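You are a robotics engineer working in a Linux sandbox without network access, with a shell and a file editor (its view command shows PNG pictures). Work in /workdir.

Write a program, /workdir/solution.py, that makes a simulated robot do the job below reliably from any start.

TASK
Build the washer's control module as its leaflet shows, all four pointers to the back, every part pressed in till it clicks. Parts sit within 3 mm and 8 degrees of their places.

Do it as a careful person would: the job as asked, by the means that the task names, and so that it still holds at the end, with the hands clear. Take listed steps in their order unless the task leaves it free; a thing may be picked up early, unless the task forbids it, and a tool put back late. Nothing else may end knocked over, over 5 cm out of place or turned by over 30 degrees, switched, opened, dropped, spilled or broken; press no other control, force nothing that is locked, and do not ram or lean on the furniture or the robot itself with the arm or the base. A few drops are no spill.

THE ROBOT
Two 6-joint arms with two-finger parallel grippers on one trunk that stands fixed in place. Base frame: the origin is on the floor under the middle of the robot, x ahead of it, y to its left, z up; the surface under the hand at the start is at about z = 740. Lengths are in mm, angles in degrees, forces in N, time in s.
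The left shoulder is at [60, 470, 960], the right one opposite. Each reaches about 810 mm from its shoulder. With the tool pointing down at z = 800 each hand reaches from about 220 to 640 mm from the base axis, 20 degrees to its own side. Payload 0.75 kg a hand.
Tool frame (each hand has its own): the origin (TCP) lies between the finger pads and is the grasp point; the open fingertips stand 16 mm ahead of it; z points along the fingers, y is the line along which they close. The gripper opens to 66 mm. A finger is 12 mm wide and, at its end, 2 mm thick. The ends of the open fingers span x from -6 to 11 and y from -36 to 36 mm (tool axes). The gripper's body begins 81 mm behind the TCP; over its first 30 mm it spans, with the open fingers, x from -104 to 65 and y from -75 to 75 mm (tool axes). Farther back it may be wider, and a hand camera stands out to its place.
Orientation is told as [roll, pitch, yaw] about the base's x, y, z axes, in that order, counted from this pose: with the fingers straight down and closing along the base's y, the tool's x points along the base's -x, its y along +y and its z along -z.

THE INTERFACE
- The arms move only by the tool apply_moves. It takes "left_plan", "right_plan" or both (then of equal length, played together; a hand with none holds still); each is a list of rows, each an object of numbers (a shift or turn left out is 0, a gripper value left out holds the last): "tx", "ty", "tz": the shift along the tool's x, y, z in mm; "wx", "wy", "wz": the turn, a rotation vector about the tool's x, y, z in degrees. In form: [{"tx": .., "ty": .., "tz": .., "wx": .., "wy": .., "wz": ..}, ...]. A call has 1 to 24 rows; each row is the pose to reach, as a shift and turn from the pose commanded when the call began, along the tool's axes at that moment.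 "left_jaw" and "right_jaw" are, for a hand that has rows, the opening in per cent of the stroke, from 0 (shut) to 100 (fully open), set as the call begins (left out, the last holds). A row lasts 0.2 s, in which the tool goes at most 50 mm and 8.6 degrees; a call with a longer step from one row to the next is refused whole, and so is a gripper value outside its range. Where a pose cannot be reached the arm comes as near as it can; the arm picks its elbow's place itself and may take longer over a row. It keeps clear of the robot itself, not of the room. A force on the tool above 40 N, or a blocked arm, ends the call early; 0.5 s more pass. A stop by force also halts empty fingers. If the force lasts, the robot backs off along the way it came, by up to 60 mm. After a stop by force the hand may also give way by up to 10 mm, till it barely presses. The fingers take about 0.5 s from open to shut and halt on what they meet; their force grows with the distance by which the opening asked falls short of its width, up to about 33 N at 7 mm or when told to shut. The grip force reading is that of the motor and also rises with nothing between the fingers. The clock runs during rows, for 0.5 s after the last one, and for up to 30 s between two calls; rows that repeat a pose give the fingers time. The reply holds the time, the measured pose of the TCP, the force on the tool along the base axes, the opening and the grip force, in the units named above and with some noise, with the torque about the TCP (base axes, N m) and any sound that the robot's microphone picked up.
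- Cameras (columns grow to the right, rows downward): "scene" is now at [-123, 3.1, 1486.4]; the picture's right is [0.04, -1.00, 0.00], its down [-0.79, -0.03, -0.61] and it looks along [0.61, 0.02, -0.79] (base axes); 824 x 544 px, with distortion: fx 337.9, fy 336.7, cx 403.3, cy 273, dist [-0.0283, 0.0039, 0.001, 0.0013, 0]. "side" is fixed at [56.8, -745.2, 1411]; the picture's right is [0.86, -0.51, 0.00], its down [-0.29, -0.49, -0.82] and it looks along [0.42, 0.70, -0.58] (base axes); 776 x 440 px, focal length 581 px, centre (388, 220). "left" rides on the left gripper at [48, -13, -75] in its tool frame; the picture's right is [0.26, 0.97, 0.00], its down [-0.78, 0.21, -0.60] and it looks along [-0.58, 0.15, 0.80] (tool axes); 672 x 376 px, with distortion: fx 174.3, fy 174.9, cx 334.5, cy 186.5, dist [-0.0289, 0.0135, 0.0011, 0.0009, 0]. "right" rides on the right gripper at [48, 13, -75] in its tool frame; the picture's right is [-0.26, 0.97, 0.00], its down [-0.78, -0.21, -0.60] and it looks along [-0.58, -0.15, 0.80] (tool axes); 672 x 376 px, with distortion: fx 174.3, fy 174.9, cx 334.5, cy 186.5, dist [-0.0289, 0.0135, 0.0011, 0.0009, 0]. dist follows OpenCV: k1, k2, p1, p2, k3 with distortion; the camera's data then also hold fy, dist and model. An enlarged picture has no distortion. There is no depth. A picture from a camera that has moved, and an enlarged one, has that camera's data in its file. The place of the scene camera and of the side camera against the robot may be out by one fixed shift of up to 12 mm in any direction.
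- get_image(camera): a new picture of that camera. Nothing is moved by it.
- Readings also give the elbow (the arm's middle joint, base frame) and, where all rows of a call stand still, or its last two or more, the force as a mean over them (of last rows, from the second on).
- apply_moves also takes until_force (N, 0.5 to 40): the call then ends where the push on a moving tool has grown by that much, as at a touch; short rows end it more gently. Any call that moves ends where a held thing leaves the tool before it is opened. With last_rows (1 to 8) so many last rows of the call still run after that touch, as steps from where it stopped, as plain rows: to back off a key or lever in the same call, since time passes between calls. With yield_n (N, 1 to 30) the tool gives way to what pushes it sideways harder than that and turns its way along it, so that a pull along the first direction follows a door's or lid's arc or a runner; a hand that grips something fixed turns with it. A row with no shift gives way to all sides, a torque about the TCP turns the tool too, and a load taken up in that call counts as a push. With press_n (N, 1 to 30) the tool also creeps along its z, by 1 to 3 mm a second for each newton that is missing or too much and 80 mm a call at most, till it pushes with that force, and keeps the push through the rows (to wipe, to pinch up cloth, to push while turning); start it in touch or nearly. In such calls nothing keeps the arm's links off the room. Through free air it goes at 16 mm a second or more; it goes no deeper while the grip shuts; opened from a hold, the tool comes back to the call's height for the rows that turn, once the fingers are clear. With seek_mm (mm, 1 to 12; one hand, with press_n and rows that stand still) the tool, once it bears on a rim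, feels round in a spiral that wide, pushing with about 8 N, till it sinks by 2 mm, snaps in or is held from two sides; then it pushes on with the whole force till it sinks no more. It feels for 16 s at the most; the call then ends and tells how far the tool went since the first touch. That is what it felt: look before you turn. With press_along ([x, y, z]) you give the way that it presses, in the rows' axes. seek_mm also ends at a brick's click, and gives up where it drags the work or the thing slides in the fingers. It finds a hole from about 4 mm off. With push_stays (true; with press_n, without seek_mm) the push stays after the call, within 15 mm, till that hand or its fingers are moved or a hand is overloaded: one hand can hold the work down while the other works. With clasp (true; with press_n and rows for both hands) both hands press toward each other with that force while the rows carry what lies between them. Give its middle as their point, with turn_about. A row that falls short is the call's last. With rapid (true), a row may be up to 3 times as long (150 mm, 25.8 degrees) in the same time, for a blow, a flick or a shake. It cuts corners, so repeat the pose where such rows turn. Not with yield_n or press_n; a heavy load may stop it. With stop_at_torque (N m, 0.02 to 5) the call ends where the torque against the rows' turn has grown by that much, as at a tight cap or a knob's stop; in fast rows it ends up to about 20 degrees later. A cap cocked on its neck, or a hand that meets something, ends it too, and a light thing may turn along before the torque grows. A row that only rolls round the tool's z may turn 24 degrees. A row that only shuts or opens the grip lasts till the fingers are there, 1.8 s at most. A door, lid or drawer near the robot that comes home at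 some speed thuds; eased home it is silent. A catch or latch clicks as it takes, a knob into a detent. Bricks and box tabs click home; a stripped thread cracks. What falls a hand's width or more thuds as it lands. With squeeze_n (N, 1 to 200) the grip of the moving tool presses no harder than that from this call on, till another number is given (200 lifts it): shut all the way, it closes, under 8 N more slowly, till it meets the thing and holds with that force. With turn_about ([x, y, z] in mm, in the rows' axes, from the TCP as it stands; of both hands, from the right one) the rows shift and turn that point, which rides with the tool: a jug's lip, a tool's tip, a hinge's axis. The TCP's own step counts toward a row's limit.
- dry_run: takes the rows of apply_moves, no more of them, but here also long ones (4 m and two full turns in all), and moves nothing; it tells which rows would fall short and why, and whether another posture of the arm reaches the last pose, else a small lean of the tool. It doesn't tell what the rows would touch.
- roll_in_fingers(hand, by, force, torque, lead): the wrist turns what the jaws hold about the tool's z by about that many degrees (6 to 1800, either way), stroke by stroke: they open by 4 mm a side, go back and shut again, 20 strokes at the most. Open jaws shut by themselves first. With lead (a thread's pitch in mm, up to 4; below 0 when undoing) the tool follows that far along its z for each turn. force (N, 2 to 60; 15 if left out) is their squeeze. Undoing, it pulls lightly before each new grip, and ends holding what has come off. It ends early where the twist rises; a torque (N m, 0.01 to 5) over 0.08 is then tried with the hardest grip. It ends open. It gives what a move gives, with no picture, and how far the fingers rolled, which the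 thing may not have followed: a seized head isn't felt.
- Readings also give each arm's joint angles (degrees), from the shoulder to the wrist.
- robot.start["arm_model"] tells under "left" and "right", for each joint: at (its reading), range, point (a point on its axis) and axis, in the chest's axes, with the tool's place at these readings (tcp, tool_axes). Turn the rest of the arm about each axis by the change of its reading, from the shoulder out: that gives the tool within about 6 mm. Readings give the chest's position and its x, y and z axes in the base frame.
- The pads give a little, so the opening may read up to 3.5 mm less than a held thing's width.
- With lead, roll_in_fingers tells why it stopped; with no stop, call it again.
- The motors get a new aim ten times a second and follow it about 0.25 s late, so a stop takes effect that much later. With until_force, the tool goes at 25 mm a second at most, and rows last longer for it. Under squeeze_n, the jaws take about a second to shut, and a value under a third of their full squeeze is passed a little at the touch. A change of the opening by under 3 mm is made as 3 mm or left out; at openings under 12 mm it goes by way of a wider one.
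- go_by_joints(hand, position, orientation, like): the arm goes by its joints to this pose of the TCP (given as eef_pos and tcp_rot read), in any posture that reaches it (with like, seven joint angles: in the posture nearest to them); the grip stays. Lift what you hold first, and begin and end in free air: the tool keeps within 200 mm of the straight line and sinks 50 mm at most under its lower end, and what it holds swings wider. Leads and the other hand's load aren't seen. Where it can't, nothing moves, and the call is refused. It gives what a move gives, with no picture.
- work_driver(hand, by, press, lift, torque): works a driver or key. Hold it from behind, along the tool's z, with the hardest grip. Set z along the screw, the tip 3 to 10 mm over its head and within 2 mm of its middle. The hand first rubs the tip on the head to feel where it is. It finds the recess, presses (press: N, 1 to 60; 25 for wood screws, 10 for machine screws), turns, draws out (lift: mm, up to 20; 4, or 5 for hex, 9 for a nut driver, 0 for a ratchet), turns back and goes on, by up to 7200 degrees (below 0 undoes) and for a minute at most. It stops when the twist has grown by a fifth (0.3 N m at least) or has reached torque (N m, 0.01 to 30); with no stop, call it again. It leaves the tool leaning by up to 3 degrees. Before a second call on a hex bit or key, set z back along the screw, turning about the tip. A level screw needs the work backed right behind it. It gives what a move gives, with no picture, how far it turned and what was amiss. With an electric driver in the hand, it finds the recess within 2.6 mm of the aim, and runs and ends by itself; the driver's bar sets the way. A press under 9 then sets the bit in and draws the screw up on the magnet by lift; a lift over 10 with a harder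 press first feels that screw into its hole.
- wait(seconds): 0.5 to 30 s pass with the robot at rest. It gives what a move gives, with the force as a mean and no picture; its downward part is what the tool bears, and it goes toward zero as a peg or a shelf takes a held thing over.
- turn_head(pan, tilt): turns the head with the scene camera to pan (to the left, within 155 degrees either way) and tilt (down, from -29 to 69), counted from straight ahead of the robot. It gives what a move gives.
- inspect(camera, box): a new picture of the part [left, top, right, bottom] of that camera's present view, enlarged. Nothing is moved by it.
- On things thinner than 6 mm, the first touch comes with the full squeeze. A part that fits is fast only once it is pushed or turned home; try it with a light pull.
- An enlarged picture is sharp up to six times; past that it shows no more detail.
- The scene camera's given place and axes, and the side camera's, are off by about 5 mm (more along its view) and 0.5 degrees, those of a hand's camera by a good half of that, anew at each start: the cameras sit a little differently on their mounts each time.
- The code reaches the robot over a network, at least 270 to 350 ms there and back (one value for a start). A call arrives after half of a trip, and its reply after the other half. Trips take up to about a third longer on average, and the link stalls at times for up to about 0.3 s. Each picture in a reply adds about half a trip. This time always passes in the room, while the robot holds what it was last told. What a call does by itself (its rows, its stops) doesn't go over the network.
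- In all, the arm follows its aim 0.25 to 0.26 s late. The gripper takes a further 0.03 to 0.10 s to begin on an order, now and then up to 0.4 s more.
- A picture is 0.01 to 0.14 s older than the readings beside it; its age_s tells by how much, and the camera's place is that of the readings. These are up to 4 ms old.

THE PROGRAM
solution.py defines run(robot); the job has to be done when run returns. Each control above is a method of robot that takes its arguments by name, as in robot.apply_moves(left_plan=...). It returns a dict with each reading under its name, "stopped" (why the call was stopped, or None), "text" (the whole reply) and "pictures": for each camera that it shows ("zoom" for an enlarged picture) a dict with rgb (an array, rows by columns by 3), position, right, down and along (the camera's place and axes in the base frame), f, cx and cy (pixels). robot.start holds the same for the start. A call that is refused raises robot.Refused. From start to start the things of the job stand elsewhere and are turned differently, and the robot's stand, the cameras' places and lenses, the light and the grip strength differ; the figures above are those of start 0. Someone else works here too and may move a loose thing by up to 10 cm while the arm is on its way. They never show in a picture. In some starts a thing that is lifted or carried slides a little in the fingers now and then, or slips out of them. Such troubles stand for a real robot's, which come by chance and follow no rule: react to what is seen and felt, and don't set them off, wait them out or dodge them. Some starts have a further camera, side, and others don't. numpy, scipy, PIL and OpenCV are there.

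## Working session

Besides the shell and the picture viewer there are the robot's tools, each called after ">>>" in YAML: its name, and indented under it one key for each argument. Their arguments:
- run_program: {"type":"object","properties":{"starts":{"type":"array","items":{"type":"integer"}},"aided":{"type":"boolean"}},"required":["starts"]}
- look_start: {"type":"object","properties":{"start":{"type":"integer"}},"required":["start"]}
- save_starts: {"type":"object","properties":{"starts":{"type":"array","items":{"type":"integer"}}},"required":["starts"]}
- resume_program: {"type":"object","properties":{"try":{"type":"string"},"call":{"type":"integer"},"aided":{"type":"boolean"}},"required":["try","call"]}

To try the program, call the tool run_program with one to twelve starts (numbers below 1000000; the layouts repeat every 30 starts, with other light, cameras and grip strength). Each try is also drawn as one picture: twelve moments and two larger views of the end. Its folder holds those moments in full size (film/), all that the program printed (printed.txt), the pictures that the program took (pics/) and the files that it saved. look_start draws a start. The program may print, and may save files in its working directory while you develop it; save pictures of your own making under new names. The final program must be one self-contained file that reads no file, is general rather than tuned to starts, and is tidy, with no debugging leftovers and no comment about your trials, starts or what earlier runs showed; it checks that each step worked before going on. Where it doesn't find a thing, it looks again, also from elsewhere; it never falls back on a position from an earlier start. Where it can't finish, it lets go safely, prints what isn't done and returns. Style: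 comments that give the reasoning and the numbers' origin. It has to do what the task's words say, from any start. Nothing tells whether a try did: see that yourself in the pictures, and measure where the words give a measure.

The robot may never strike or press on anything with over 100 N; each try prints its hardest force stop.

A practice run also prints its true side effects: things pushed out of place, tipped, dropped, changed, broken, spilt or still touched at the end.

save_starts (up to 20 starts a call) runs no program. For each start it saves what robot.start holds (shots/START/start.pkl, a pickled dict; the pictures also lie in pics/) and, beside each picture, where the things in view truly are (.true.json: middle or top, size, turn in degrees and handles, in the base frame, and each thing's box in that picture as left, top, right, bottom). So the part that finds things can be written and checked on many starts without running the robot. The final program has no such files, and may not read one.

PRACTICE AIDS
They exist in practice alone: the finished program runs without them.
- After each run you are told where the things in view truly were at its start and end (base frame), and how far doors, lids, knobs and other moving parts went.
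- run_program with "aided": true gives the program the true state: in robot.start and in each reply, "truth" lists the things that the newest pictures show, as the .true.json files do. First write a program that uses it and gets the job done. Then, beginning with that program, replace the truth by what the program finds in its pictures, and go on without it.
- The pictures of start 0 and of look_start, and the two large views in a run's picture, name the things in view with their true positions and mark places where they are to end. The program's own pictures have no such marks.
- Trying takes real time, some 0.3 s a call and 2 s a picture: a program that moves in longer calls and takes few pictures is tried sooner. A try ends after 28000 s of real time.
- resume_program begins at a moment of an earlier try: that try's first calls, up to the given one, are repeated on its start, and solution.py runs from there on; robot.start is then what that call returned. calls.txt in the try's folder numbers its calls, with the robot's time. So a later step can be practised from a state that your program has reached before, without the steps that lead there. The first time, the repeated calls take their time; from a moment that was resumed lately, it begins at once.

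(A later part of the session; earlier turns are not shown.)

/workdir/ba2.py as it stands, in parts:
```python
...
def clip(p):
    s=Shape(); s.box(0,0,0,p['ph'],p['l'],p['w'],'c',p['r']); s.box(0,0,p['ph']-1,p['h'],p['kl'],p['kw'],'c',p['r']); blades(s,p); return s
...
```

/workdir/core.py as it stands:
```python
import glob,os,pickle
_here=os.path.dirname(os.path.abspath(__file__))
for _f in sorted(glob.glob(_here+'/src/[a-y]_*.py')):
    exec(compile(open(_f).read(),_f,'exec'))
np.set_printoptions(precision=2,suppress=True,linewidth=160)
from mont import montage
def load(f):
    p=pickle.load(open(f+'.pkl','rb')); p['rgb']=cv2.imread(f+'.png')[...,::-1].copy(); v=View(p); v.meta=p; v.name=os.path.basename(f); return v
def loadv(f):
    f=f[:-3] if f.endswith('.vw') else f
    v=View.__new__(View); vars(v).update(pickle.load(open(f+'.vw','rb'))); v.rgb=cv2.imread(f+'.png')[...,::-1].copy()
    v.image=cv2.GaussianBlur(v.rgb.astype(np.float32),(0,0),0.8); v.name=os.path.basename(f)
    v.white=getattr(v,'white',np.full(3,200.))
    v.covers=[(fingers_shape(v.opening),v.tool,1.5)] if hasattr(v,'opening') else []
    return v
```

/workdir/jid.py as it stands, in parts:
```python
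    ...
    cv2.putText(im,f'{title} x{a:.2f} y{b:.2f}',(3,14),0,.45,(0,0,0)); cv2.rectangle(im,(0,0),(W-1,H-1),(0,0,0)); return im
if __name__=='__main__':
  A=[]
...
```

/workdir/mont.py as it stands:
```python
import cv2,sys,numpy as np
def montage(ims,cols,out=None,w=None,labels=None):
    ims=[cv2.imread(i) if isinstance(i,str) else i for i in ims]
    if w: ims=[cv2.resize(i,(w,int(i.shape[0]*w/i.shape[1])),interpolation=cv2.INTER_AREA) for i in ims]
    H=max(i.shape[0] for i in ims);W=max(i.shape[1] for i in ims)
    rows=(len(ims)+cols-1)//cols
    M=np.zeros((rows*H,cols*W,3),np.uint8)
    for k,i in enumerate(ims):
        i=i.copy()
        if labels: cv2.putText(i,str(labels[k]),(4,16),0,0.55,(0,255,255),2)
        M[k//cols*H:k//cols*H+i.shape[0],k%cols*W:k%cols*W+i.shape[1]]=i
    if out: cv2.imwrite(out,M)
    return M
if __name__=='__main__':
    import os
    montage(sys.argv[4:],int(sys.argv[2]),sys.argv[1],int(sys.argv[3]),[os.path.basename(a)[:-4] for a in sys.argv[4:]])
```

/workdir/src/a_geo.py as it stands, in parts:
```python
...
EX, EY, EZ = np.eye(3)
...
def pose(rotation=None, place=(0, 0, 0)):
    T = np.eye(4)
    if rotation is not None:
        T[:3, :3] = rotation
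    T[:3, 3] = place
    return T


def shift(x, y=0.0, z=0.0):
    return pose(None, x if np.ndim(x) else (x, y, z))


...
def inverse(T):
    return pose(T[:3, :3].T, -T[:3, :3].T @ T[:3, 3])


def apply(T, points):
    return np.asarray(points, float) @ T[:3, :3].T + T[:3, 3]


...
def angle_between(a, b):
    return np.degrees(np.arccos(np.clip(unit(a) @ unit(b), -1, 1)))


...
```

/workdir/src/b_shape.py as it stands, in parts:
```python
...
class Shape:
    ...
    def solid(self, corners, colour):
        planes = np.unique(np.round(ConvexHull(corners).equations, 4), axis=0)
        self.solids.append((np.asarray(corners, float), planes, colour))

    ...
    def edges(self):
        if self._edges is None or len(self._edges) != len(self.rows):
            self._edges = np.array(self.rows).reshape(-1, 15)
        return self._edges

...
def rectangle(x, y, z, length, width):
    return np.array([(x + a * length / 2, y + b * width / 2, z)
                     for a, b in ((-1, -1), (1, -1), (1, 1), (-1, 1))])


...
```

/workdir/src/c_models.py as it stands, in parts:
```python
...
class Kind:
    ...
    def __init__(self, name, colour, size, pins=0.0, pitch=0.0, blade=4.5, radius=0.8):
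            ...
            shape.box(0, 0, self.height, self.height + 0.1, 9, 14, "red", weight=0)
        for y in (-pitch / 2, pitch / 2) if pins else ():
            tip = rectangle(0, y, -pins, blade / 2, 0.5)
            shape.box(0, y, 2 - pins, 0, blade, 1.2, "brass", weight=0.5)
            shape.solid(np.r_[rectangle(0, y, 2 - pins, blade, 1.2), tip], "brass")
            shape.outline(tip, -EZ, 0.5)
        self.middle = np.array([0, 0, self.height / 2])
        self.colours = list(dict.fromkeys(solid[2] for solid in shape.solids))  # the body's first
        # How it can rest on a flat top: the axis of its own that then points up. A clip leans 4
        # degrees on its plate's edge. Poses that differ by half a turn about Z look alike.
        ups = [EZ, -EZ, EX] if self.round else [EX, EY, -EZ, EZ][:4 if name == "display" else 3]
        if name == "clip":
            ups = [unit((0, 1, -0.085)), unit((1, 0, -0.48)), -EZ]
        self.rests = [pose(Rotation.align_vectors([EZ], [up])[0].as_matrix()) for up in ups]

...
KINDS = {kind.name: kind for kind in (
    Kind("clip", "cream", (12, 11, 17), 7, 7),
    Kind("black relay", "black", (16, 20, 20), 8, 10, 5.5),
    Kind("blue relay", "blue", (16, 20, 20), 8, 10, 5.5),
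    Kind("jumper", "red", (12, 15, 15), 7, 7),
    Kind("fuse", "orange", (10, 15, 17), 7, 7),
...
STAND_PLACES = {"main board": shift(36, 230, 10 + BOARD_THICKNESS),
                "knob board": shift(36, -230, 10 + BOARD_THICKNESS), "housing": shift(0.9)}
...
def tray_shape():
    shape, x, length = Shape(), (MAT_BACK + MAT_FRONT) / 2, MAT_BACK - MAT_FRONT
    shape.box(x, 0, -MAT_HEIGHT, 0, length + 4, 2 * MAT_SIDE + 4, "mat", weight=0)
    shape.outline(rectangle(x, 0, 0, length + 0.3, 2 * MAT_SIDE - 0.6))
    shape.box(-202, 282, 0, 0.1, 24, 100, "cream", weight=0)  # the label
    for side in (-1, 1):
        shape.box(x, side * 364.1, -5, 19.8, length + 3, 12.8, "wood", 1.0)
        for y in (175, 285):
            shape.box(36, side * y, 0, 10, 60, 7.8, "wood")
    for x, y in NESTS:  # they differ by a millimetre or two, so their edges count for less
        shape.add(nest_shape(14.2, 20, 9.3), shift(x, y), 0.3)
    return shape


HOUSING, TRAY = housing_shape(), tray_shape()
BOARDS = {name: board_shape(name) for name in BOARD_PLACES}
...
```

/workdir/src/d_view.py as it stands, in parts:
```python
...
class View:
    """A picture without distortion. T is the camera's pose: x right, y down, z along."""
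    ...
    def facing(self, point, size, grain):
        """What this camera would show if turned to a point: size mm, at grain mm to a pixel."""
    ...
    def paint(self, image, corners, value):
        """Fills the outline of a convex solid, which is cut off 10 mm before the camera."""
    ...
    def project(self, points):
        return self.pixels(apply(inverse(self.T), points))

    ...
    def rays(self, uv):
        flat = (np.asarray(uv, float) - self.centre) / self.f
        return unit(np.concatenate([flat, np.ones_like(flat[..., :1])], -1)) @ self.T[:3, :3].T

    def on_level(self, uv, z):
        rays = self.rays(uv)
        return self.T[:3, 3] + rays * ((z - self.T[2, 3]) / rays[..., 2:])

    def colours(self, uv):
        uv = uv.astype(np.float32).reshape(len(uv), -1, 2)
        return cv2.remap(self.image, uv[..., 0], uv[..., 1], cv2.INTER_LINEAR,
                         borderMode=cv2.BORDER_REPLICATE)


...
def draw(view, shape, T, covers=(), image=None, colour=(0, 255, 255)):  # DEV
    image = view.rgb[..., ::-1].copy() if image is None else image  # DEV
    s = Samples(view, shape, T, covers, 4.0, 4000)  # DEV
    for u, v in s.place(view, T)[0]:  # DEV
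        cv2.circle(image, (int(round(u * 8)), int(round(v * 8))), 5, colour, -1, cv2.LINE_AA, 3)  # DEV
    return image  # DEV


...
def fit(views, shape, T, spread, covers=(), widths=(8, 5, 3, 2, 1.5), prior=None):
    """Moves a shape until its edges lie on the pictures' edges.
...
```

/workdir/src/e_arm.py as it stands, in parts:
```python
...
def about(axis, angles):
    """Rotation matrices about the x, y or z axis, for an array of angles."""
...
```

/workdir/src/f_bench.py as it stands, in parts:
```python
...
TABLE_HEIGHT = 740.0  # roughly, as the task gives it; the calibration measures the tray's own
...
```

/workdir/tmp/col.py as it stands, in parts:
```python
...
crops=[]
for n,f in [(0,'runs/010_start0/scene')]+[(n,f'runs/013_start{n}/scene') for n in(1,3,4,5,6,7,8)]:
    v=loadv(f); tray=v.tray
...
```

View /workdir/tmp/o.png

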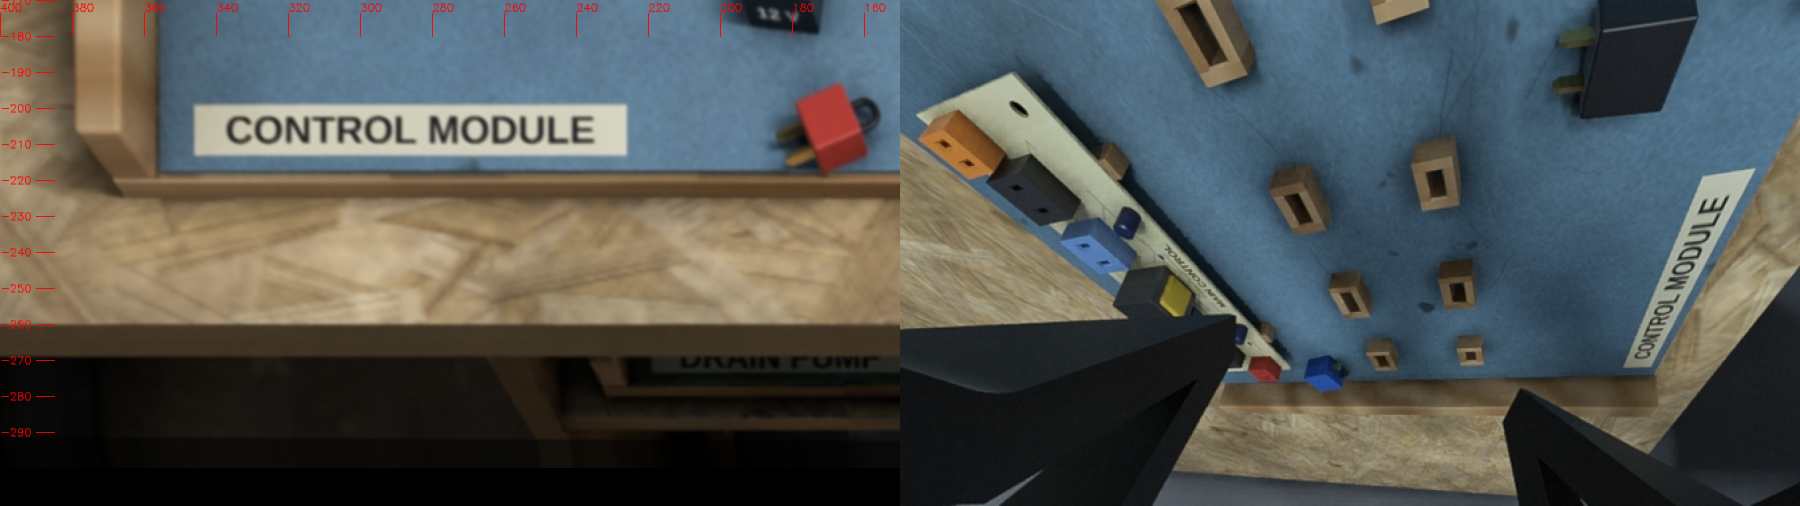

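```bash
cd /workdir && sed -i 's/shape.box(-202, 282, 0, 0.1, 24, 100, "cream", weight=0)/shape.box(-206, 286, 0, 0.1, 14.5, 120.5, "cream", weight=0)/' src/c_models.py && cat > src/g_parts.py <<'EOF'
# ---------------------------------------------------------------------------------------------
# The relief of all that stands on the table.
# ---------------------------------------------------------------------------------------------

class Relief:
    """Heights in cells of 1 mm. The hand comes down from above, so they tell all it can meet."""

    ORIGIN, SIZE = np.array([200, -640]), (720, 1280)

    def __init__(self, z):
        self.z = np.full(self.SIZE, z, np.float32)  # a level, or another relief's heights

    def add(self, shape, T):
        for corners, planes, _ in shape.solids:
            corners, normals = apply(T, corners), planes[:, :3] @ T[:3, :3].T
            low = np.floor(corners[:, :2].min(0) - self.ORIGIN).astype(int).clip(0, self.SIZE)
            high = np.ceil(corners[:, :2].max(0) - self.ORIGIN + 1).astype(int).clip(0, self.SIZE)
            x = np.arange(low[0], high[0])[:, None] + self.ORIGIN[0] - T[0, 3]
            y = np.arange(low[1], high[1])[None, :] + self.ORIGIN[1] - T[1, 3]
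            top, bottom = corners[:, 2].max(), corners[:, 2].min()
            for (nx, ny, nz), offset in zip(normals, planes[:, 3]):
                # Upright faces count as very steep; 0.3 mm more keeps thin pins from dropping out.
                z = T[2, 3] - (nx * x + ny * y + offset - 0.3 * (1 - abs(nz))) \
                    / (nz if abs(nz) > 1e-3 else 1e-3)
                top, bottom = (top, np.maximum(bottom, z)) if nz < -1e-3 \
                    else (np.minimum(top, z), bottom)
            window = self.z[low[0]:high[0], low[1]:high[1]]
            np.maximum(window, np.where(top >= bottom, top, 0), out=window, casting="unsafe")
        return self

    def grown(self, margin):
        disc = cv2.getStructuringElement(cv2.MORPH_ELLIPSE, (2 * margin + 1,) * 2)
        return Relief(cv2.dilate(self.z, disc))

    def under(self, points):
        i = np.rint(points[..., 0] - self.ORIGIN[0]).astype(int).clip(0, self.SIZE[0] - 1)
        j = np.rint(points[..., 1] - self.ORIGIN[1]).astype(int).clip(0, self.SIZE[1] - 1)
        return self.z[i, j]

    def gap(self, points):
        """How far a set of points, or each of several sets, could sink."""
        return (points[..., 2] - self.under(points)).min(-1)


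# ---------------------------------------------------------------------------------------------
# Finding loose parts: by colour, then by silhouette, then by edges.
# ---------------------------------------------------------------------------------------------

# Colours against the housing's white, measured in pictures: the mean and the spread of
# log(red / green), log(blue / green) and log(brightness).
COLOURS = {"mat": ((-0.24, 0.14, -0.45), (0.10, 0.05, 0.35)),
           "wood": ((0.22, -0.32, -0.35), (0.08, 0.10, 0.40)),
           "black": ((0.0, 0.0, -1.55), (0.12, 0.16, 0.30)),
           "blue": ((-0.65, 0.58, -0.4), (0.20, 0.12, 0.35)),
           "red": ((1.05, 0.0, -0.4), (0.25, 0.12, 0.40)),
           "orange": ((0.52, -0.85, -0.2), (0.10, 0.20, 0.35)),
           "yellow": ((0.15, -1.0, -0.2), (0.08, 0.25, 0.35)),
           "green": ((-0.80, -0.62, -0.5), (0.22, 0.15, 0.35)),
           "cream": ((0.02, -0.12, -0.15), (0.05, 0.05, 0.28)),
           "white": ((-0.02, 0.02, -0.10), (0.05, 0.035, 0.25)),
           "brass": ((0.08, -0.35, -0.95), (0.15, 0.22, 0.30))}
NAMES = list(COLOURS) + ["grey"]
FLOOR, HIDDEN = 100, 101  # more values of a backdrop than the colours' numbers
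GRAIN = 0.6               # mm to a pixel while silhouettes are compared


def colour_shares(rgb, white):
    """For each colour, how likely each pixel has it."""
    level = np.log(rgb.astype(np.float32) / np.float32(white) + 0.04)
    features = (level[..., 0] - level[..., 1], level[..., 2] - level[..., 1], level.max(-1))
    odds = {}
    for name, (means, spreads) in COLOURS.items():
        square = sum(((f - m) / s) ** 2 for f, m, s in zip(features, means, spreads))
        odds[name] = (1 + square / 8) ** -5.5 / float(np.prod(spreads))  # a bell with wide skirts
    total = sum(odds.values()) + 0.3
    return {name: odd / total for name, odd in odds.items()}


def backdrop(view, things):
    """What the known things, as (shape, pose), make each pixel show: a colour's number or floor."""
    image = np.full((view.height, view.width), FLOOR, np.uint8)
    solids = [(apply(T, corners), colour) for shape, T in things
              for corners, _, colour in shape.solids if colour != "mat"]
    for corners, colour in sorted(solids, key=lambda solid: solid[0][:, 2].max()):
        view.paint(image, corners, NAMES.index(colour))
    for shape, T, _ in view.covers:
        for corners, _, _ in shape.solids:
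            view.paint(image, apply(T, corners), HIDDEN)
    image[view.rgb.max(2) == 0] = HIDDEN  # outside the picture
    return image


def near_mask(mask, reach):
    return cv2.dilate(mask.astype(np.uint8), np.ones((2 * reach + 1,) * 2, np.uint8)) > 0


class Spot:
    """The surroundings of a point in one view, ready to be compared with poses of a part."""

    def __init__(self, view, point, things, size=76.0):
        self.view = view.facing(point, size, GRAIN)
        coarse = np.linalg.norm(point - view.T[:3, 3]) / view.f > 0.3
        self.sharp = view.facing(point, size, 0.3 if coarse else 0.2)
        self.shares = colour_shares(self.view.rgb, view.white)
        self.behind = backdrop(self.view, things)
        self.maps = {}

    def evidence(self, kind):
        """One layer for each of the kind's colours: from 1 where it shows to -1 where it does not.

        Where something else may stand before the part, or looks the same, it is near 0."""
        if kind.name not in self.maps:
            shares, layers = self.shares, []
            hidden = near_mask(self.behind == HIDDEN, 2)
            floor = shares["mat"] + shares["wood"]
            against = np.where(near_mask(self.behind != FLOOR, 1), 0.25, 0.5 + 0.5 * floor)
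            for colour in kind.colours:
                p = shares[colour]
                if colour == "brass":  # pins are thin and take on their surroundings' colour
                    p = np.maximum(p, 0.7 * (1 - floor - shares[kind.colour]).clip(0))
                elif colour == kind.colour:  # across print and highlights
                    p = cv2.morphologyEx(p, cv2.MORPH_CLOSE, np.ones((4, 4), np.uint8),
                                         borderType=cv2.BORDER_REPLICATE)
                    p = np.roll(p, (-1, -1), (0, 1))
                same = near_mask(self.behind == NAMES.index(colour), 2)
                layers.append(np.where(hidden | same, np.minimum(p - 0.5, 0) * 0.5 * ~hidden,
                                       p - (1 - p) * against))
            self.maps[kind.name] = np.dstack(layers).astype(np.float32)
        return self.maps[kind.name]

    def silhouette(self, kind, T):
        """The part's colours as it would show at a pose; small marks count double."""
        image = np.zeros(self.behind.shape, np.uint8)
        height = apply(inverse(T), self.view.T[:3, 3])[2]
        for corners, _, colour in sorted(kind.shape.solids,
                                         key=lambda s: -abs(np.clip(height, -20, 40) - s[0][:, 2].mean())):
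            if colour != "red" or colour == kind.colour or height > kind.height:
                self.view.paint(image, apply(T, corners), 1 + kind.colours.index(colour))
        return np.dstack([(image == k + 1) * np.float32(2 if k else 1)
                          for k in range(len(kind.colours))])

    def gain(self, kind, T):
        """The area, in square mm, that a pose explains less that which speaks against it."""
        return (self.silhouette(kind, T) * self.evidence(kind)).sum() * GRAIN ** 2

    def slide(self, kind, T, reach):
        """The best gain of a pose when it is slid across the picture, and its middle's ray then."""
        layers = self.silhouette(kind, T)
        u, v, width, height = cv2.boundingRect(layers.any(2).astype(np.uint8))
        if not width:
            return -np.inf, None
        left, top = max(u - reach, 0), max(v - reach, 0)
        gains = cv2.matchTemplate(
            self.evidence(kind)[top:v + height + reach, left:u + width + reach],
            layers[v:v + height, u:u + width], cv2.TM_CCORR)
        _, gain, _, (du, dv) = cv2.minMaxLoc(gains)
        middle = self.view.project(apply(T, kind.middle)) + (left + du - u, top + dv - v)
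        return gain * GRAIN ** 2, self.view.rays(middle)


def any_turns(count):
    """Evenly spread orientations, by the super-Fibonacci spiral."""
    s = np.arange(count) + 0.5
    r, a, b = np.sqrt(s / count), 2 * np.pi * s / np.sqrt(2), 2 * np.pi * s / 1.533751168755
    rest = np.sqrt(1 - r ** 2)
    turns = Rotation.from_quat(np.c_[r * np.sin(a), r * np.cos(a), rest * np.sin(b),
                                     rest * np.cos(b)]).as_matrix()
    return turns


def landings(kind, R, eye, ray, relief):
    """The poses, with the part's middle on a ray, in which it just touches what is below."""
    turned = pose(R) @ shift(-kind.middle)
    heights = np.arange(TABLE_HEIGHT + 75, TABLE_HEIGHT, -0.5)
    middles = eye + ray * ((heights - eye[2]) / min(ray[2], -0.1))[:, None]
    gaps = relief.gap(apply(turned, kind.probes) + middles[:, None])
    touching = np.flatnonzero((gaps[:-1] > 0) & (gaps[1:] <= 0))
    return [shift(middles[k] - EZ * max(gaps[k + 1], -0.5) * (gaps[k] < 1) + ray * 0.3) @ turned
            for k in touching]


def judge(kind, T, spots, spread, covers):
    """Fits a pose by its edges. Returns its worth (square mm explained, on average) and the pose."""
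    T, share, _ = fit([spot.sharp for spot in spots], kind.shape, T, spread, covers, (5, 3, 2))
    gain = np.mean([spot.gain(kind, T) for spot in spots])
    return gain + 0.5 * kind.area * (share - 0.7), T


def spread_for(T, across, up, tilt, yaw):
    """A covariance that is given in the base's axes, in those of a pose."""
    carry = np.kron(np.eye(2), T[:3, :3].T)
    return carry @ np.diag(np.array([across, across, up, tilt, tilt, yaw]) ** 2) @ carry.T


def best_pose(kind, spots, point, relief, covers, anyhow=False, reach=16):
    """Looks for a part near a point: resting on a face or, with anyhow, leaning in any way."""
    spot, eye = spots[0], spots[0].view.T[:3, 3]
    if anyhow:
        turns = [R for R in any_turns(1400) if kind.round or R[2, 0] > 0]  # the rest look alike
    else:
        turns = [about(2, yaw) @ rest[:3, :3] for k, rest in enumerate(kind.rests)
                 for yaw in np.arange(0, 180 if abs(rest[2, 2]) > 0.99 and not kind.round else 360,
                                      12.0 if k == 0 or not kind.round else 45.0)]
    slid = [(*spot.slide(kind, pose(R, point) @ shift(-kind.middle), int(reach / GRAIN)), R)
            for R in turns]
    slid.sort(key=lambda item: -item[0])
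    found, tried = [], []
    for gain, ray, R in slid[:40]:
        if len(tried) == (8 if anyhow else 4) or gain < max(0.7 * slid[0][0], 0.1 * kind.area):
            break
        if any(np.trace(R.T @ other) > 2.87 for other in tried):  # within 20 degrees
            continue
        tried.append(R)
        for T in landings(kind, R, eye, ray, relief):
            if anyhow:
                found.append(judge(kind, T, spots, spread_for(T, 3, 1.5, 12, 12), covers))
            elif relief.under(apply(T, kind.middle)) > apply(T, kind.probes)[:, 2].min() - 1.5:
                found.append(judge(kind, T, spots, spread_for(T, 2.5, 0.3, 0.7, 8), covers))
    return max(found, key=lambda item: item[0], default=(-np.inf, None))
EOF
python - <<'EOF'
s=open('/workdir/src/c_models.py').read()
s=s.replace('''        # How it can rest''','''        edges = shape.edges[shape.edges[:, 13] == 0]
        self.probes = np.unique(np.round(np.vstack(  # points all over it, about 3 mm apart
            [np.linspace(e[0:3], e[3:6], int(np.linalg.norm(e[3:6] - e[0:3]) / 3) + 2)
             + e[12] * (e[6:9] + e[9:12]) * 0.8 for e in edges]), 1), axis=0)
        self.area = ConvexHull(shape.corners[shape.corners[:, 2] >= 0]).area / 4  # mean silhouette
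        # How it can rest''')
open('/workdir/src/c_models.py','w').write(s)
EOF
cat > tmp/det.py <<'EOF'
import sys,time; sys.path.insert(0,'/workdir')
from core import *; from truth import *
SC=[(0,'runs/010_start0/scene')]+[(n,f'runs/013_start{n}/scene') for n in(1,3,4,5,6,7,8)]
def survey(v,things,relief):
    tray=v.tray
    small=View(dict(rgb=cv2.resize(v.rgb,None,fx=.5,fy=.5,interpolation=cv2.INTER_AREA),f=v.f/2,cx=v.centre[0]/2-.25,cy=v.centre[1]/2-.25,position=v.T[:3,3],right=v.T[:3,0],down=v.T[:3,1],along=v.T[:3,2]))
    sh=colour_shares(small.rgb,v.white); behind=backdrop(small,things)
    region=np.zeros_like(behind); small.paint(region,apply(tray,np.r_[rectangle(-35,0,-11,410,880),rectangle(-35,0,15,410,880)]),1)
    out=[]
    for colour in dict.fromkeys(k.colour for k in KINDS.values()):
        m=(sh[colour]>.5)&~near_mask(behind==NAMES.index(colour),2)&(region>0)
        m=cv2.morphologyEx(m.astype(np.uint8),cv2.MORPH_OPEN,np.ones((4,4),np.uint8))
        n,lab,st,cen=cv2.connectedComponentsWithStats(m)
        for k in range(1,n):
            if st[k,4]>=30: out.append((colour,st[k,4],small.on_level(cen[k],tray[2,3]+8)))
    return out,sh
if __name__=='__main__':
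  crops=[];labels=[]
  for n,f in SC:
    if len(sys.argv)>1 and str(n) not in sys.argv[1:]: continue
    v=loadv(f); tray=v.tray; t0=time.time()
    v.white=np.median(v.colours(v.project(apply(tray,[(x,y,6.2) for x in(-30,-15,15,30) for y in(-35,-25,25,35)]))).reshape(-1,3),0)
    things=[(TRAY,tray),(HOUSING,tray@STAND_PLACES['housing'])]+[(BOARDS[b],tray@STAND_PLACES[b]) for b in BOARDS]
    relief=Relief(740)
    for s,T in things: relief.add(s,T)
    blobs,sh=survey(v,things,relief); print(n,len(blobs),time.time()-t0)
    TR=rel(n)
    for colour,area,p in blobs:
        spot=Spot(v,p,things); res=[]
        for kind in KINDS.values():
            if kind.colour==colour:
                w,T=best_pose(kind,[spot],p,relief,[(TRAY,tray,0)]); res.append((w,kind,T,0))
        w,kind,T,_=max(res,key=lambda r:r[0])
        if T is None: print('  none',colour,area,p-tray[:3,3]); continue
        c=apply(inverse(tray)@T,(0,0,(kind.height-kind.pins)/2))
        tr=min(TR,key=lambda t:np.linalg.norm(t[1]-c))
        print('  %-12s %4d %.2f'%(kind.name,area,w/kind.area),c.round(0),'%3.0f'%angle_between(T[:3,2],EZ),'|',*((tr[0],(c-tr[1]).round(1),tr[3]) if np.linalg.norm(tr[1]-c)<20 else ()))
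        im=draw(spot.sharp,kind.shape,T); crops.append(im[30:-30,30:-30]); labels.append('%d %s %.2f'%(n,kind.name[:7],w/kind.area))
    print(time.time()-t0)
  montage(crops,10,'tmp/o.png',190,labels)
EOF
python tmp/det.py 0 1 3 4
```

```text
0 48 0.07049942016601562
  clip          156 0.19 [27. 87. 22.] 116 |
  none cream 78 [  18.76 -434.71    8.  ]
  none cream 40 [ -10.24 -413.39    8.  ]
  none cream 127 [ -37.94 -405.48    8.  ]
  clip          345 0.87 [-152.  -44.    7.]  95 | nylon clip [-0.3 -0.7 -0. ] 94
  clip          455 0.83 [-170. -138.    7.]  94 | nylon clip [-0.4 -0.6  0. ] 94
  clip           72 -0.09 [-210. -444.   -0.] 116 |
  clip          166 0.06 [-223. -433.   -4.]  95 |
  clip           31 0.05 [-224. -430.   -4.]  95 |
  clip           51 0.11 [-228. -421.   -4.]  95 |
  clip           94 0.19 [-231. -426.   -4.]  95 |
  clip           46 0.19 [-230. -427.   -4.]  95 |
  clip           43 0.19 [-231. -432.   -4.]  95 |
  clip          484 0.19 [-231. -430.   -4.]  95 |
  clip          385 -0.02 [-239.  -80.    1.] 180 |
  none cream 72 [-240.28   98.33    8.  ]
  none cream 95 [-243.38 -366.08    8.  ]
  none cream 53 [-243.86  110.4     8.  ]
  clip          180 0.01 [-237.  -80.    1.] 180 |
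  none cream 50 [-248.26 -180.26    8.  ]
  clip           56 0.19 [-231. -426.   -4.]  95 |
  black relay   286 0.34 [113. 263.  -1.]  90 | black relay [-6.2  0.6  0.1] 61
  none black 30 [  64.8  -354.34    8.  ]
  none black 330 [  18.33 -355.05    8.  ]
  none black 84 [  6.56 299.54   8.  ]
  display        96 -0.01 [ 10. 273.  26.]  90 |
  display        44 0.02 [  8. 234.  27.]  90 |
  none black 49 [ -54.26 -354.46    8.  ]
  none black 123 [ -70.44 -358.28    8.  ]
  black relay   518 0.86 [-85. 146.   8.]  90 | black relay [ 0.2 -0.4 -0. ] 90
  none black 114 [ -99.11 -357.14    8.  ]
  display       602 0.98 [-185.   83.   11.]   1 | display module [-0.3 -0.2  0.7] 0
  blue relay    589 1.14 [-16. 295.   8.]  90 | blue relay [ 0.2 -0.5  0.1] 90
  blue relay    554 1.09 [-30. 120.   8.]  90 | blue relay [0.5 0.  0. ] 90
  blue key      299 0.93 [-166.  223.    6.]  90 |
  jumper        189 0.46 [-184.   83.    8.]  90 | display module [ 0.6 -0.  -2.5] 0
  jumper        358 0.86 [-180.  265.    6.]  90 | jumper plug [-0.5 -0.8  0. ] 90
  fuse          305 0.64 [-148.  319.    5.]  90 | plug-in fuse [-0.4 -0.2  0. ] 90
  green key     224 0.49 [ 121. -126.   -5.]  90 | green key [ 6.5  4.4 -1.6] 53
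  green key     150 0.41 [-44.  89.  17.]  90 |
  yellow key    229 0.59 [123. -11.  -5.]  90 |
  none yellow 179 [ 35.11 232.84   8.  ]
  dial          185 -0.07 [ 1. 61. 26.] 180 |
  knob          151 0.32 [ -5. -61.  26.] 180 |
  dial         1257 0.77 [ -98. -330.   19.]  90 | cycle dial [-6.7  4.5 10.2] 0
  knob          561 0.89 [-134.   -2.   10.] 180 | option knob [-1.1 -0.1  0.8] 0
  knob          592 0.91 [-145. -189.   10.]   0 | option knob [ 0.2 -0.2  0.5] 0
  knob          664 1.00 [-169. -231.   10.] 180 | option knob [-1.1  0.4  0.8] 0
8.404230117797852
1 68 0.06717705726623535
  clip           37 0.14 [163. -34.  -4.]  95 |
  clip           32 0.14 [163. -35.  -4.]  95 |
  clip           85 0.13 [163. -33.  -4.]  95 |
  clip           33 0.06 [ 155. -352.   -4.]  95 |
  clip           40 0.08 [ 149. -339.   -4.]  95 |
  clip           36 0.09 [ 153. -349.   -4.]  95 |
  none cream 32 [128.74  96.55   8.  ]
  clip           94 0.04 [ 122. -161.   -4.]  95 |
  clip           54 0.08 [ 148. -340.   -4.]  95 |
  none cream 35 [ 98.22 -58.88   8.  ]
  none cream 38 [  94.4  -307.67    8.  ]
  none cream 48 [  81.79 -433.61    8.  ]
  none cream 39 [  75.03 -389.9     8.  ]
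  none cream 150 [39.5  90.25  8.  ]
  clip          349 0.43 [   6. -418.   -4.]  95 |
  clip          328 0.44 [ -20. -413.   -4.]  95 |
  clip           98 0.31 [  21. -436.   -4.]  95 |
  clip          222 0.53 [ -41. -217.    7.]  95 | nylon clip [ 0.3 -0.1 -0. ] 94
  clip          249 0.42 [  -7. -412.   -4.]  95 |
  clip          594 0.36 [ -33. -412.   -4.]  95 |
  clip           32 0.42 [ -20. -413.   -4.]  95 |
  clip          101 -0.06 [-151. -355.   27.]  95 |
  clip           76 0.23 [-190. -443.   -4.]  95 |
  clip           43 0.05 [-209. -356.   27.]  95 |
  clip          435 0.85 [-205.  -38.    7.]  94 | nylon clip [-0.1 -0.2  0. ] 94
  clip          564 0.40 [-195. -419.   -4.]  95 |
  clip           68 0.00 [-207. -356.   26.]  95 |
  clip         1691 0.47 [-229. -418.   -4.]  95 |
  clip          167 0.42 [-223. -422.   -4.]  95 |
  clip           37 0.46 [-232. -431.   -4.]  95 |
  clip          761 0.41 [-242.  -86.   -4.]  95 |
  clip          202 0.22 [-240.  105.   -4.]  95 |
  none cream 30 [-245.    274.95    8.  ]
  none cream 76 [-251.76 -137.1     8.  ]
  clip          107 0.17 [-246. -179.   -4.]  95 |
  clip          114 0.25 [-241. -373.   -4.]  95 |
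  clip           52 -0.10 [-245. -294.   -4.]  95 |
  clip           36 0.43 [-234. -409.   -4.]  95 |
  clip           85 0.47 [-232. -425.   -4.]  95 |
  none black 59 [  44.29 -356.15    8.  ]
  none black 113 [  8.61 300.1    8.  ]
  black relay   464 0.10 [  8. 228.  27.] 180 |
  black relay   107 0.00 [  9. 153.  20.]  90 |
  black relay    32 -0.02 [   9. -162.   26.] 180 |
  display        92 0.05 [  13. -203.   23.]  90 |
  black relay    32 0.05 [   8. -206.   22.]  90 |
  none black 32 [   2.87 -277.87    8.  ]
  none black 44 [   2.92 -300.95    8.  ]
  black relay   627 0.89 [-101.  234.    8.]  90 | black relay [2.6 5.3 0.1] 90
  display       518 0.99 [-162.  106.   11.]   0 | display module [-0.4 -0.1  0.8] 0
  none black 205 [-174.23 -354.8     8.  ]
  black relay   567 1.02 [-183.   50.    8.]  90 | black relay [ 0.2  0.3 -0. ] 90
  blue key      258 0.84 [-18. 132.   6.]  90 |
  blue key      491 0.91 [-29. 261.   6.]  90 | blue relay [ 5.3  0.5 -1.6] 90
  blue relay    375 0.57 [-94. 394.  -3.]  90 | blue relay [-3.1  4.1  0.1] 90
  jumper        297 0.89 [-122.  -37.    6.]  90 | jumper plug [-0.8  0.6  0.1] 90
  jumper        132 0.39 [-160.  110.    8.]  90 | display module [ 2.2  3.7 -2.4] 0
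  fuse          280 0.81 [-129.  298.    6.]  90 | plug-in fuse [-0.8  0.   0.7] 90
  green key     132 0.45 [-46.  86.  20.]  90 |
  green key     311 0.79 [-163. -263.    6.]  90 | green key [-0.9 -0.1  0.4] 90
  none yellow 168 [ 39.61 234.6    8.  ]
  yellow key    233 0.80 [-158. -147.    6.]  90 |
  dial          152 -0.04 [ 0. 63. 26.] 180 |
  dial          131 -0.01 [ -0. -60.  26.] 180 |
  knob          464 0.89 [ -89. -141.   10.]   0 | option knob [ 0.3 -0.1  0.5] 0
  knob          521 1.01 [-119.  103.   10.] 180 | option knob [-1.4 -0.4  0.8] 0
  knob          528 0.99 [-122.   29.   10.]   1 | option knob [0.2 0.  0.5] 0
  dial         1540 1.15 [-180. -324.   10.] 180 | cycle dial [-1.2  0.4  0.8] 0
11.262812376022339
3 77 0.0752723217010498
  clip           52 0.25 [ 186. -276.   -4.]  95 |
  clip           90 0.33 [ 184. -283.   -4.]  95 |
  clip          138 0.29 [ 177. -302.   -4.]  95 |
  clip          236 0.28 [164. -35.  -4.]  95 |
  clip          129 0.14 [ 157. -358.   -4.]  95 |
  none cream 39 [138.81  65.61   8.  ]
  clip           40 0.15 [ 157. -359.   -4.]  95 |
  none cream 113 [129.4  93.7   8. ]
  clip           99 0.12 [ 156. -358.   -4.]  95 |
  clip          137 0.15 [ 124. -161.   -4.]  95 |
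  clip           75 0.12 [ 125. -166.   -4.]  95 |
  clip          107 0.25 [ 117. -446.   -4.]  95 |
  none cream 80 [ 99.84 -60.62   8.  ]
  clip           60 -0.04 [ 121. -150.   -4.]  95 |
  none cream 60 [  99.99 -309.24    8.  ]
  clip           32 0.14 [ 124. -161.   -4.]  95 |
  clip           40 -0.06 [ 123. -180.   -4.]  95 |
  clip          313 0.24 [ 110. -439.   -4.]  95 |
  none cream 207 [36.81 90.9   8.  ]
  clip           57 -0.06 [   7. -359.   27.]  95 |
  clip         2536 0.56 [  -8. -413.   -4.]  95 |
  clip          219 0.49 [  21. -443.   -4.]  95 |
  clip           59 0.49 [ -43. -427.   -4.]  95 |
  clip           60 -0.07 [ -61. -359.   27.]  95 |
  none cream 72 [ -74.43 -369.02    8.  ]
  clip          258 0.08 [-151. -361.   31.] 116 |
  clip          446 0.82 [-166. -134.    7.]  94 | nylon clip [ 0.1  0.1 -0. ] 94
  clip          218 0.38 [-185. -452.   -4.]  95 |
  clip          414 0.23 [-213. -359.   32.] 180 |
  clip         4769 0.65 [-227. -420.   -4.]  95 |
  clip           64 0.24 [-206. -398.    1.] 180 |
  clip          416 0.75 [-214.    6.    7.]  95 | nylon clip [-0.7  0.1 -0.1] 98
  clip          186 0.01 [-217. -264.   11.] 116 | option knob [-5.1 -2.4  1.9] 0
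  clip          113 0.27 [-240.  -87.   -4.]  95 |
  clip           44 0.30 [-239.  -85.    1.] 180 |
  clip          533 0.34 [-240.  -87.    1.] 180 |
  clip          327 0.36 [-241.  104.   -4.]  95 |
  none cream 48 [-245.21  269.62    8.  ]
  clip          219 0.33 [-241.  -85.    1.] 180 |
  clip           52 0.20 [-247. -101.    1.] 180 |
  clip          134 0.20 [-246. -179.   -4.]  95 |
  none cream 84 [-247.12 -141.89    8.  ]
  clip           40 -0.07 [-244. -297.   -4.]  95 |
  none cream 31 [-248.86  192.83    8.  ]
  clip           74 0.36 [-240.  102.   -4.]  95 |
  clip           53 0.14 [-249.   85.    1.] 180 |
  clip           39 0.02 [-249.   77.    1.] 180 |
  none cream 33 [-249.49  288.      8.  ]
  clip           40 0.35 [-243.   98.   -4.]  95 |
  black relay   243 0.18 [118. 252.  -3.]  90 | black relay [ 1.6  4.9 -1.9] 61
  none black 44 [  48.51 -356.41    8.  ]
  none black 64 [  5.87 296.84   8.  ]
  display       104 0.02 [ 15. 269.  23.]  90 |
  black relay   216 0.01 [ 10. 219.  26.] 180 |
  black relay    88 -0.05 [ 11. 152.  20.]  90 |
  black relay    32 -0.05 [  11. -198.   26.] 180 |
  none black 56 [   6.37 -270.2     8.  ]
  none black 36 [   6.45 -294.95    8.  ]
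  display        44 1.10 [-100.   88.   11.]   0 | display module [-0.4  0.   0.8] 0
  display       469 1.07 [-100.   88.   11.]   0 | display module [-0.4  0.   0.8] 0
  black relay   459 0.57 [-208. -152.    8.]  90 | black relay [ 0.3  0.2 -0. ] 90
  blue key      235 0.74 [-44. 133.   6.]  90 |
  blue relay    748 1.09 [-199.   80.    8.]  90 | blue relay [ 0.2 -0.1 -0. ] 90
  blue relay    788 1.09 [-206.  205.    8.]  90 | blue relay [-0.2 -0.5  0.1] 90
  jumper        138 0.41 [-99.  90.   8.]  90 | display module [ 1.   1.8 -2.4] 0
  jumper        334 0.82 [-166.  -93.    6.]  90 | jumper plug [-0.2 -0.2  0. ] 90
  fuse          348 0.60 [-121.  259.   17.]  90 | plug-in fuse [-6.5 -0.3  2.9] 0
  none green 168 [-35.93  91.23   8.  ]
  green key     359 0.77 [-172. -335.    6.]  90 | green key [-0.2  0.3  0.3] 90
  none yellow 196 [ 34.76 236.76   8.  ]
  yellow key    229 0.67 [ -80. -248.    6.]  90 |
  dial          193 -0.05 [ 3. 60. 26.] 180 |
  knob          159 0.33 [ -5. -64.  26.] 180 |
  knob          611 1.01 [-136.  -39.   10.] 180 | option knob [-1.1 -0.2  0.8] 0
  knob          685 1.04 [-162.  134.   10.] 180 | option knob [-1.1 -0.6  0.8] 0
  dial         1624 1.10 [-209.  -65.   10.] 180 | cycle dial [-1.  -0.1  0.8] 0
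  knob          494 0.72 [-213. -262.   10.] 180 | option knob [-1.1  0.3  0.8] 0
12.552247285842896
4 60 0.07416844367980957
  clip           61 0.06 [ 193. -241.   -4.]  95 |
  clip           30 0.08 [ 195. -259.   -4.]  95 |
  clip           36 0.07 [ 197. -269.   -4.]  95 |
  none cream 49 [156.45 -12.35   8.  ]
  clip           36 0.12 [172. -66.  -4.]  95 |
  none cream 32 [ 113.12 -148.11    8.  ]
  none cream 47 [ 101.71 -303.41    8.  ]
  none cream 46 [  90.83 -430.35    8.  ]
  none cream 45 [  83.23 -387.31    8.  ]
  clip          185 0.19 [27. 87. 22.] 116 |
  clip          190 0.02 [  24. -438.   -4.]  95 |
  clip          138 -0.04 [ -19. -412.   -4.]  95 |
  clip           47 0.00 [  24. -438.   -4.]  95 |
  clip          216 -0.04 [ -19. -412.   -4.]  95 |
  clip          172 -0.09 [ -39. -419.   -4.]  95 |
  clip          437 0.73 [-139. -281.    7.]  95 | nylon clip [ 0.1 -0.2 -0. ] 94
  clip          516 0.86 [-190. -201.    7.]  95 | nylon clip [-0.5  0.3 -0.1] 94
  clip           43 0.09 [-201. -443.   -4.]  95 |
  clip          201 0.11 [-204. -440.   -4.]  95 |
  clip          231 0.30 [-223. -433.   -4.]  95 |
  clip           91 0.26 [-222. -428.   -4.]  95 |
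  clip         1450 0.40 [-231. -425.   -4.]  95 |
  clip          538 0.17 [-238.  -80.    1.] 180 |
  clip          206 -0.11 [-239.  104.   -4.]  95 |
  clip          158 0.17 [-238. -395.   -4.]  95 |
  clip          208 0.17 [-238.  -81.    1.] 180 |
  none cream 103 [-247.48 -179.57    8.  ]
  clip           96 0.41 [-228. -425.   -4.]  95 |
  black relay    68 -0.00 [191. -44.  -1.]  90 |
  none black 33 [  37.32 -354.17    8.  ]
  none black 72 [   7.56 -354.44    8.  ]
  none black 119 [  5.29 300.74   8.  ]
  display       469 0.05 [  9. 244.  26.]  90 |
  black relay    99 -0.06 [  9. 154.  22.]  90 |
  none black 100 [ -84.17 -355.25    8.  ]
  none black 33 [-99.44  95.45   8.  ]
  black relay   575 0.79 [-144.  100.    8.]  90 | black relay [ 0.1 -0.4 -0. ] 90
  black relay   569 0.75 [-165.  180.    8.]  90 | black relay [ 0.1 -0.5  0. ] 90
  display       647 0.95 [-208.   64.   11.]   0 | display module [-0.4 -0.2  0.7] 0
  none black 34 [-203.33 -355.73    8.  ]
  blue key      252 0.79 [ 97. 278.   6.]  90 |
  blue relay    561 0.94 [-15. 330.   8.]  90 | blue relay [0.3 0.1 0.1] 90
  blue relay    625 1.14 [-99.  87.   8.]  90 | blue relay [-0.2 -0.1  0. ] 90
  jumper        155 0.48 [-208.   65.    8.]  90 | display module [ 0.3  1.  -2.5] 0
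  jumper        381 0.91 [-210.  171.    6.]  90 | jumper plug [ 0.6 -1.2  0. ] 90
  fuse          145 0.33 [-72. 383.  -6.]  90 | plug-in fuse [ 0.8 -0.8  0.1] 90
  green key     157 0.44 [-44.  88.  17.]  90 |
  green key     317 0.82 [-136. -176.    6.]  90 | green key [-0.3 -0.2  0.3] 90
  none yellow 184 [ 33.87 233.17   8.  ]
  yellow key    302 0.71 [-191. -268.    6.]  90 |
  dial          102 0.20 [178. -63.  -1.] 180 |
  dial          528 0.13 [179. -67.  -1.] 180 |
  knob           89 0.28 [ 177. -109.   -0.]  90 |
  none white 45 [  42.95 -177.66    8.  ]
  knob          153 0.29 [-5. 62. 26.] 180 |
  dial          186 -0.04 [  2. -59.  26.] 180 |
  knob          533 0.88 [ -71. -212.   10.] 180 | option knob [-1.2  0.4  0.8] 0
  knob          585 0.90 [ -93. -329.   10.] 180 | option knob [-1.1  0.7  0.8] 0
  dial         1392 0.97 [-114. -106.   10.]   1 | cycle dial [ 0.2 -0.1  0.6] 0
  knob          700 0.99 [-200. -341.   10.] 180 | option knob [-1.1  0.8  0.8] 0
10.561630487442017
```

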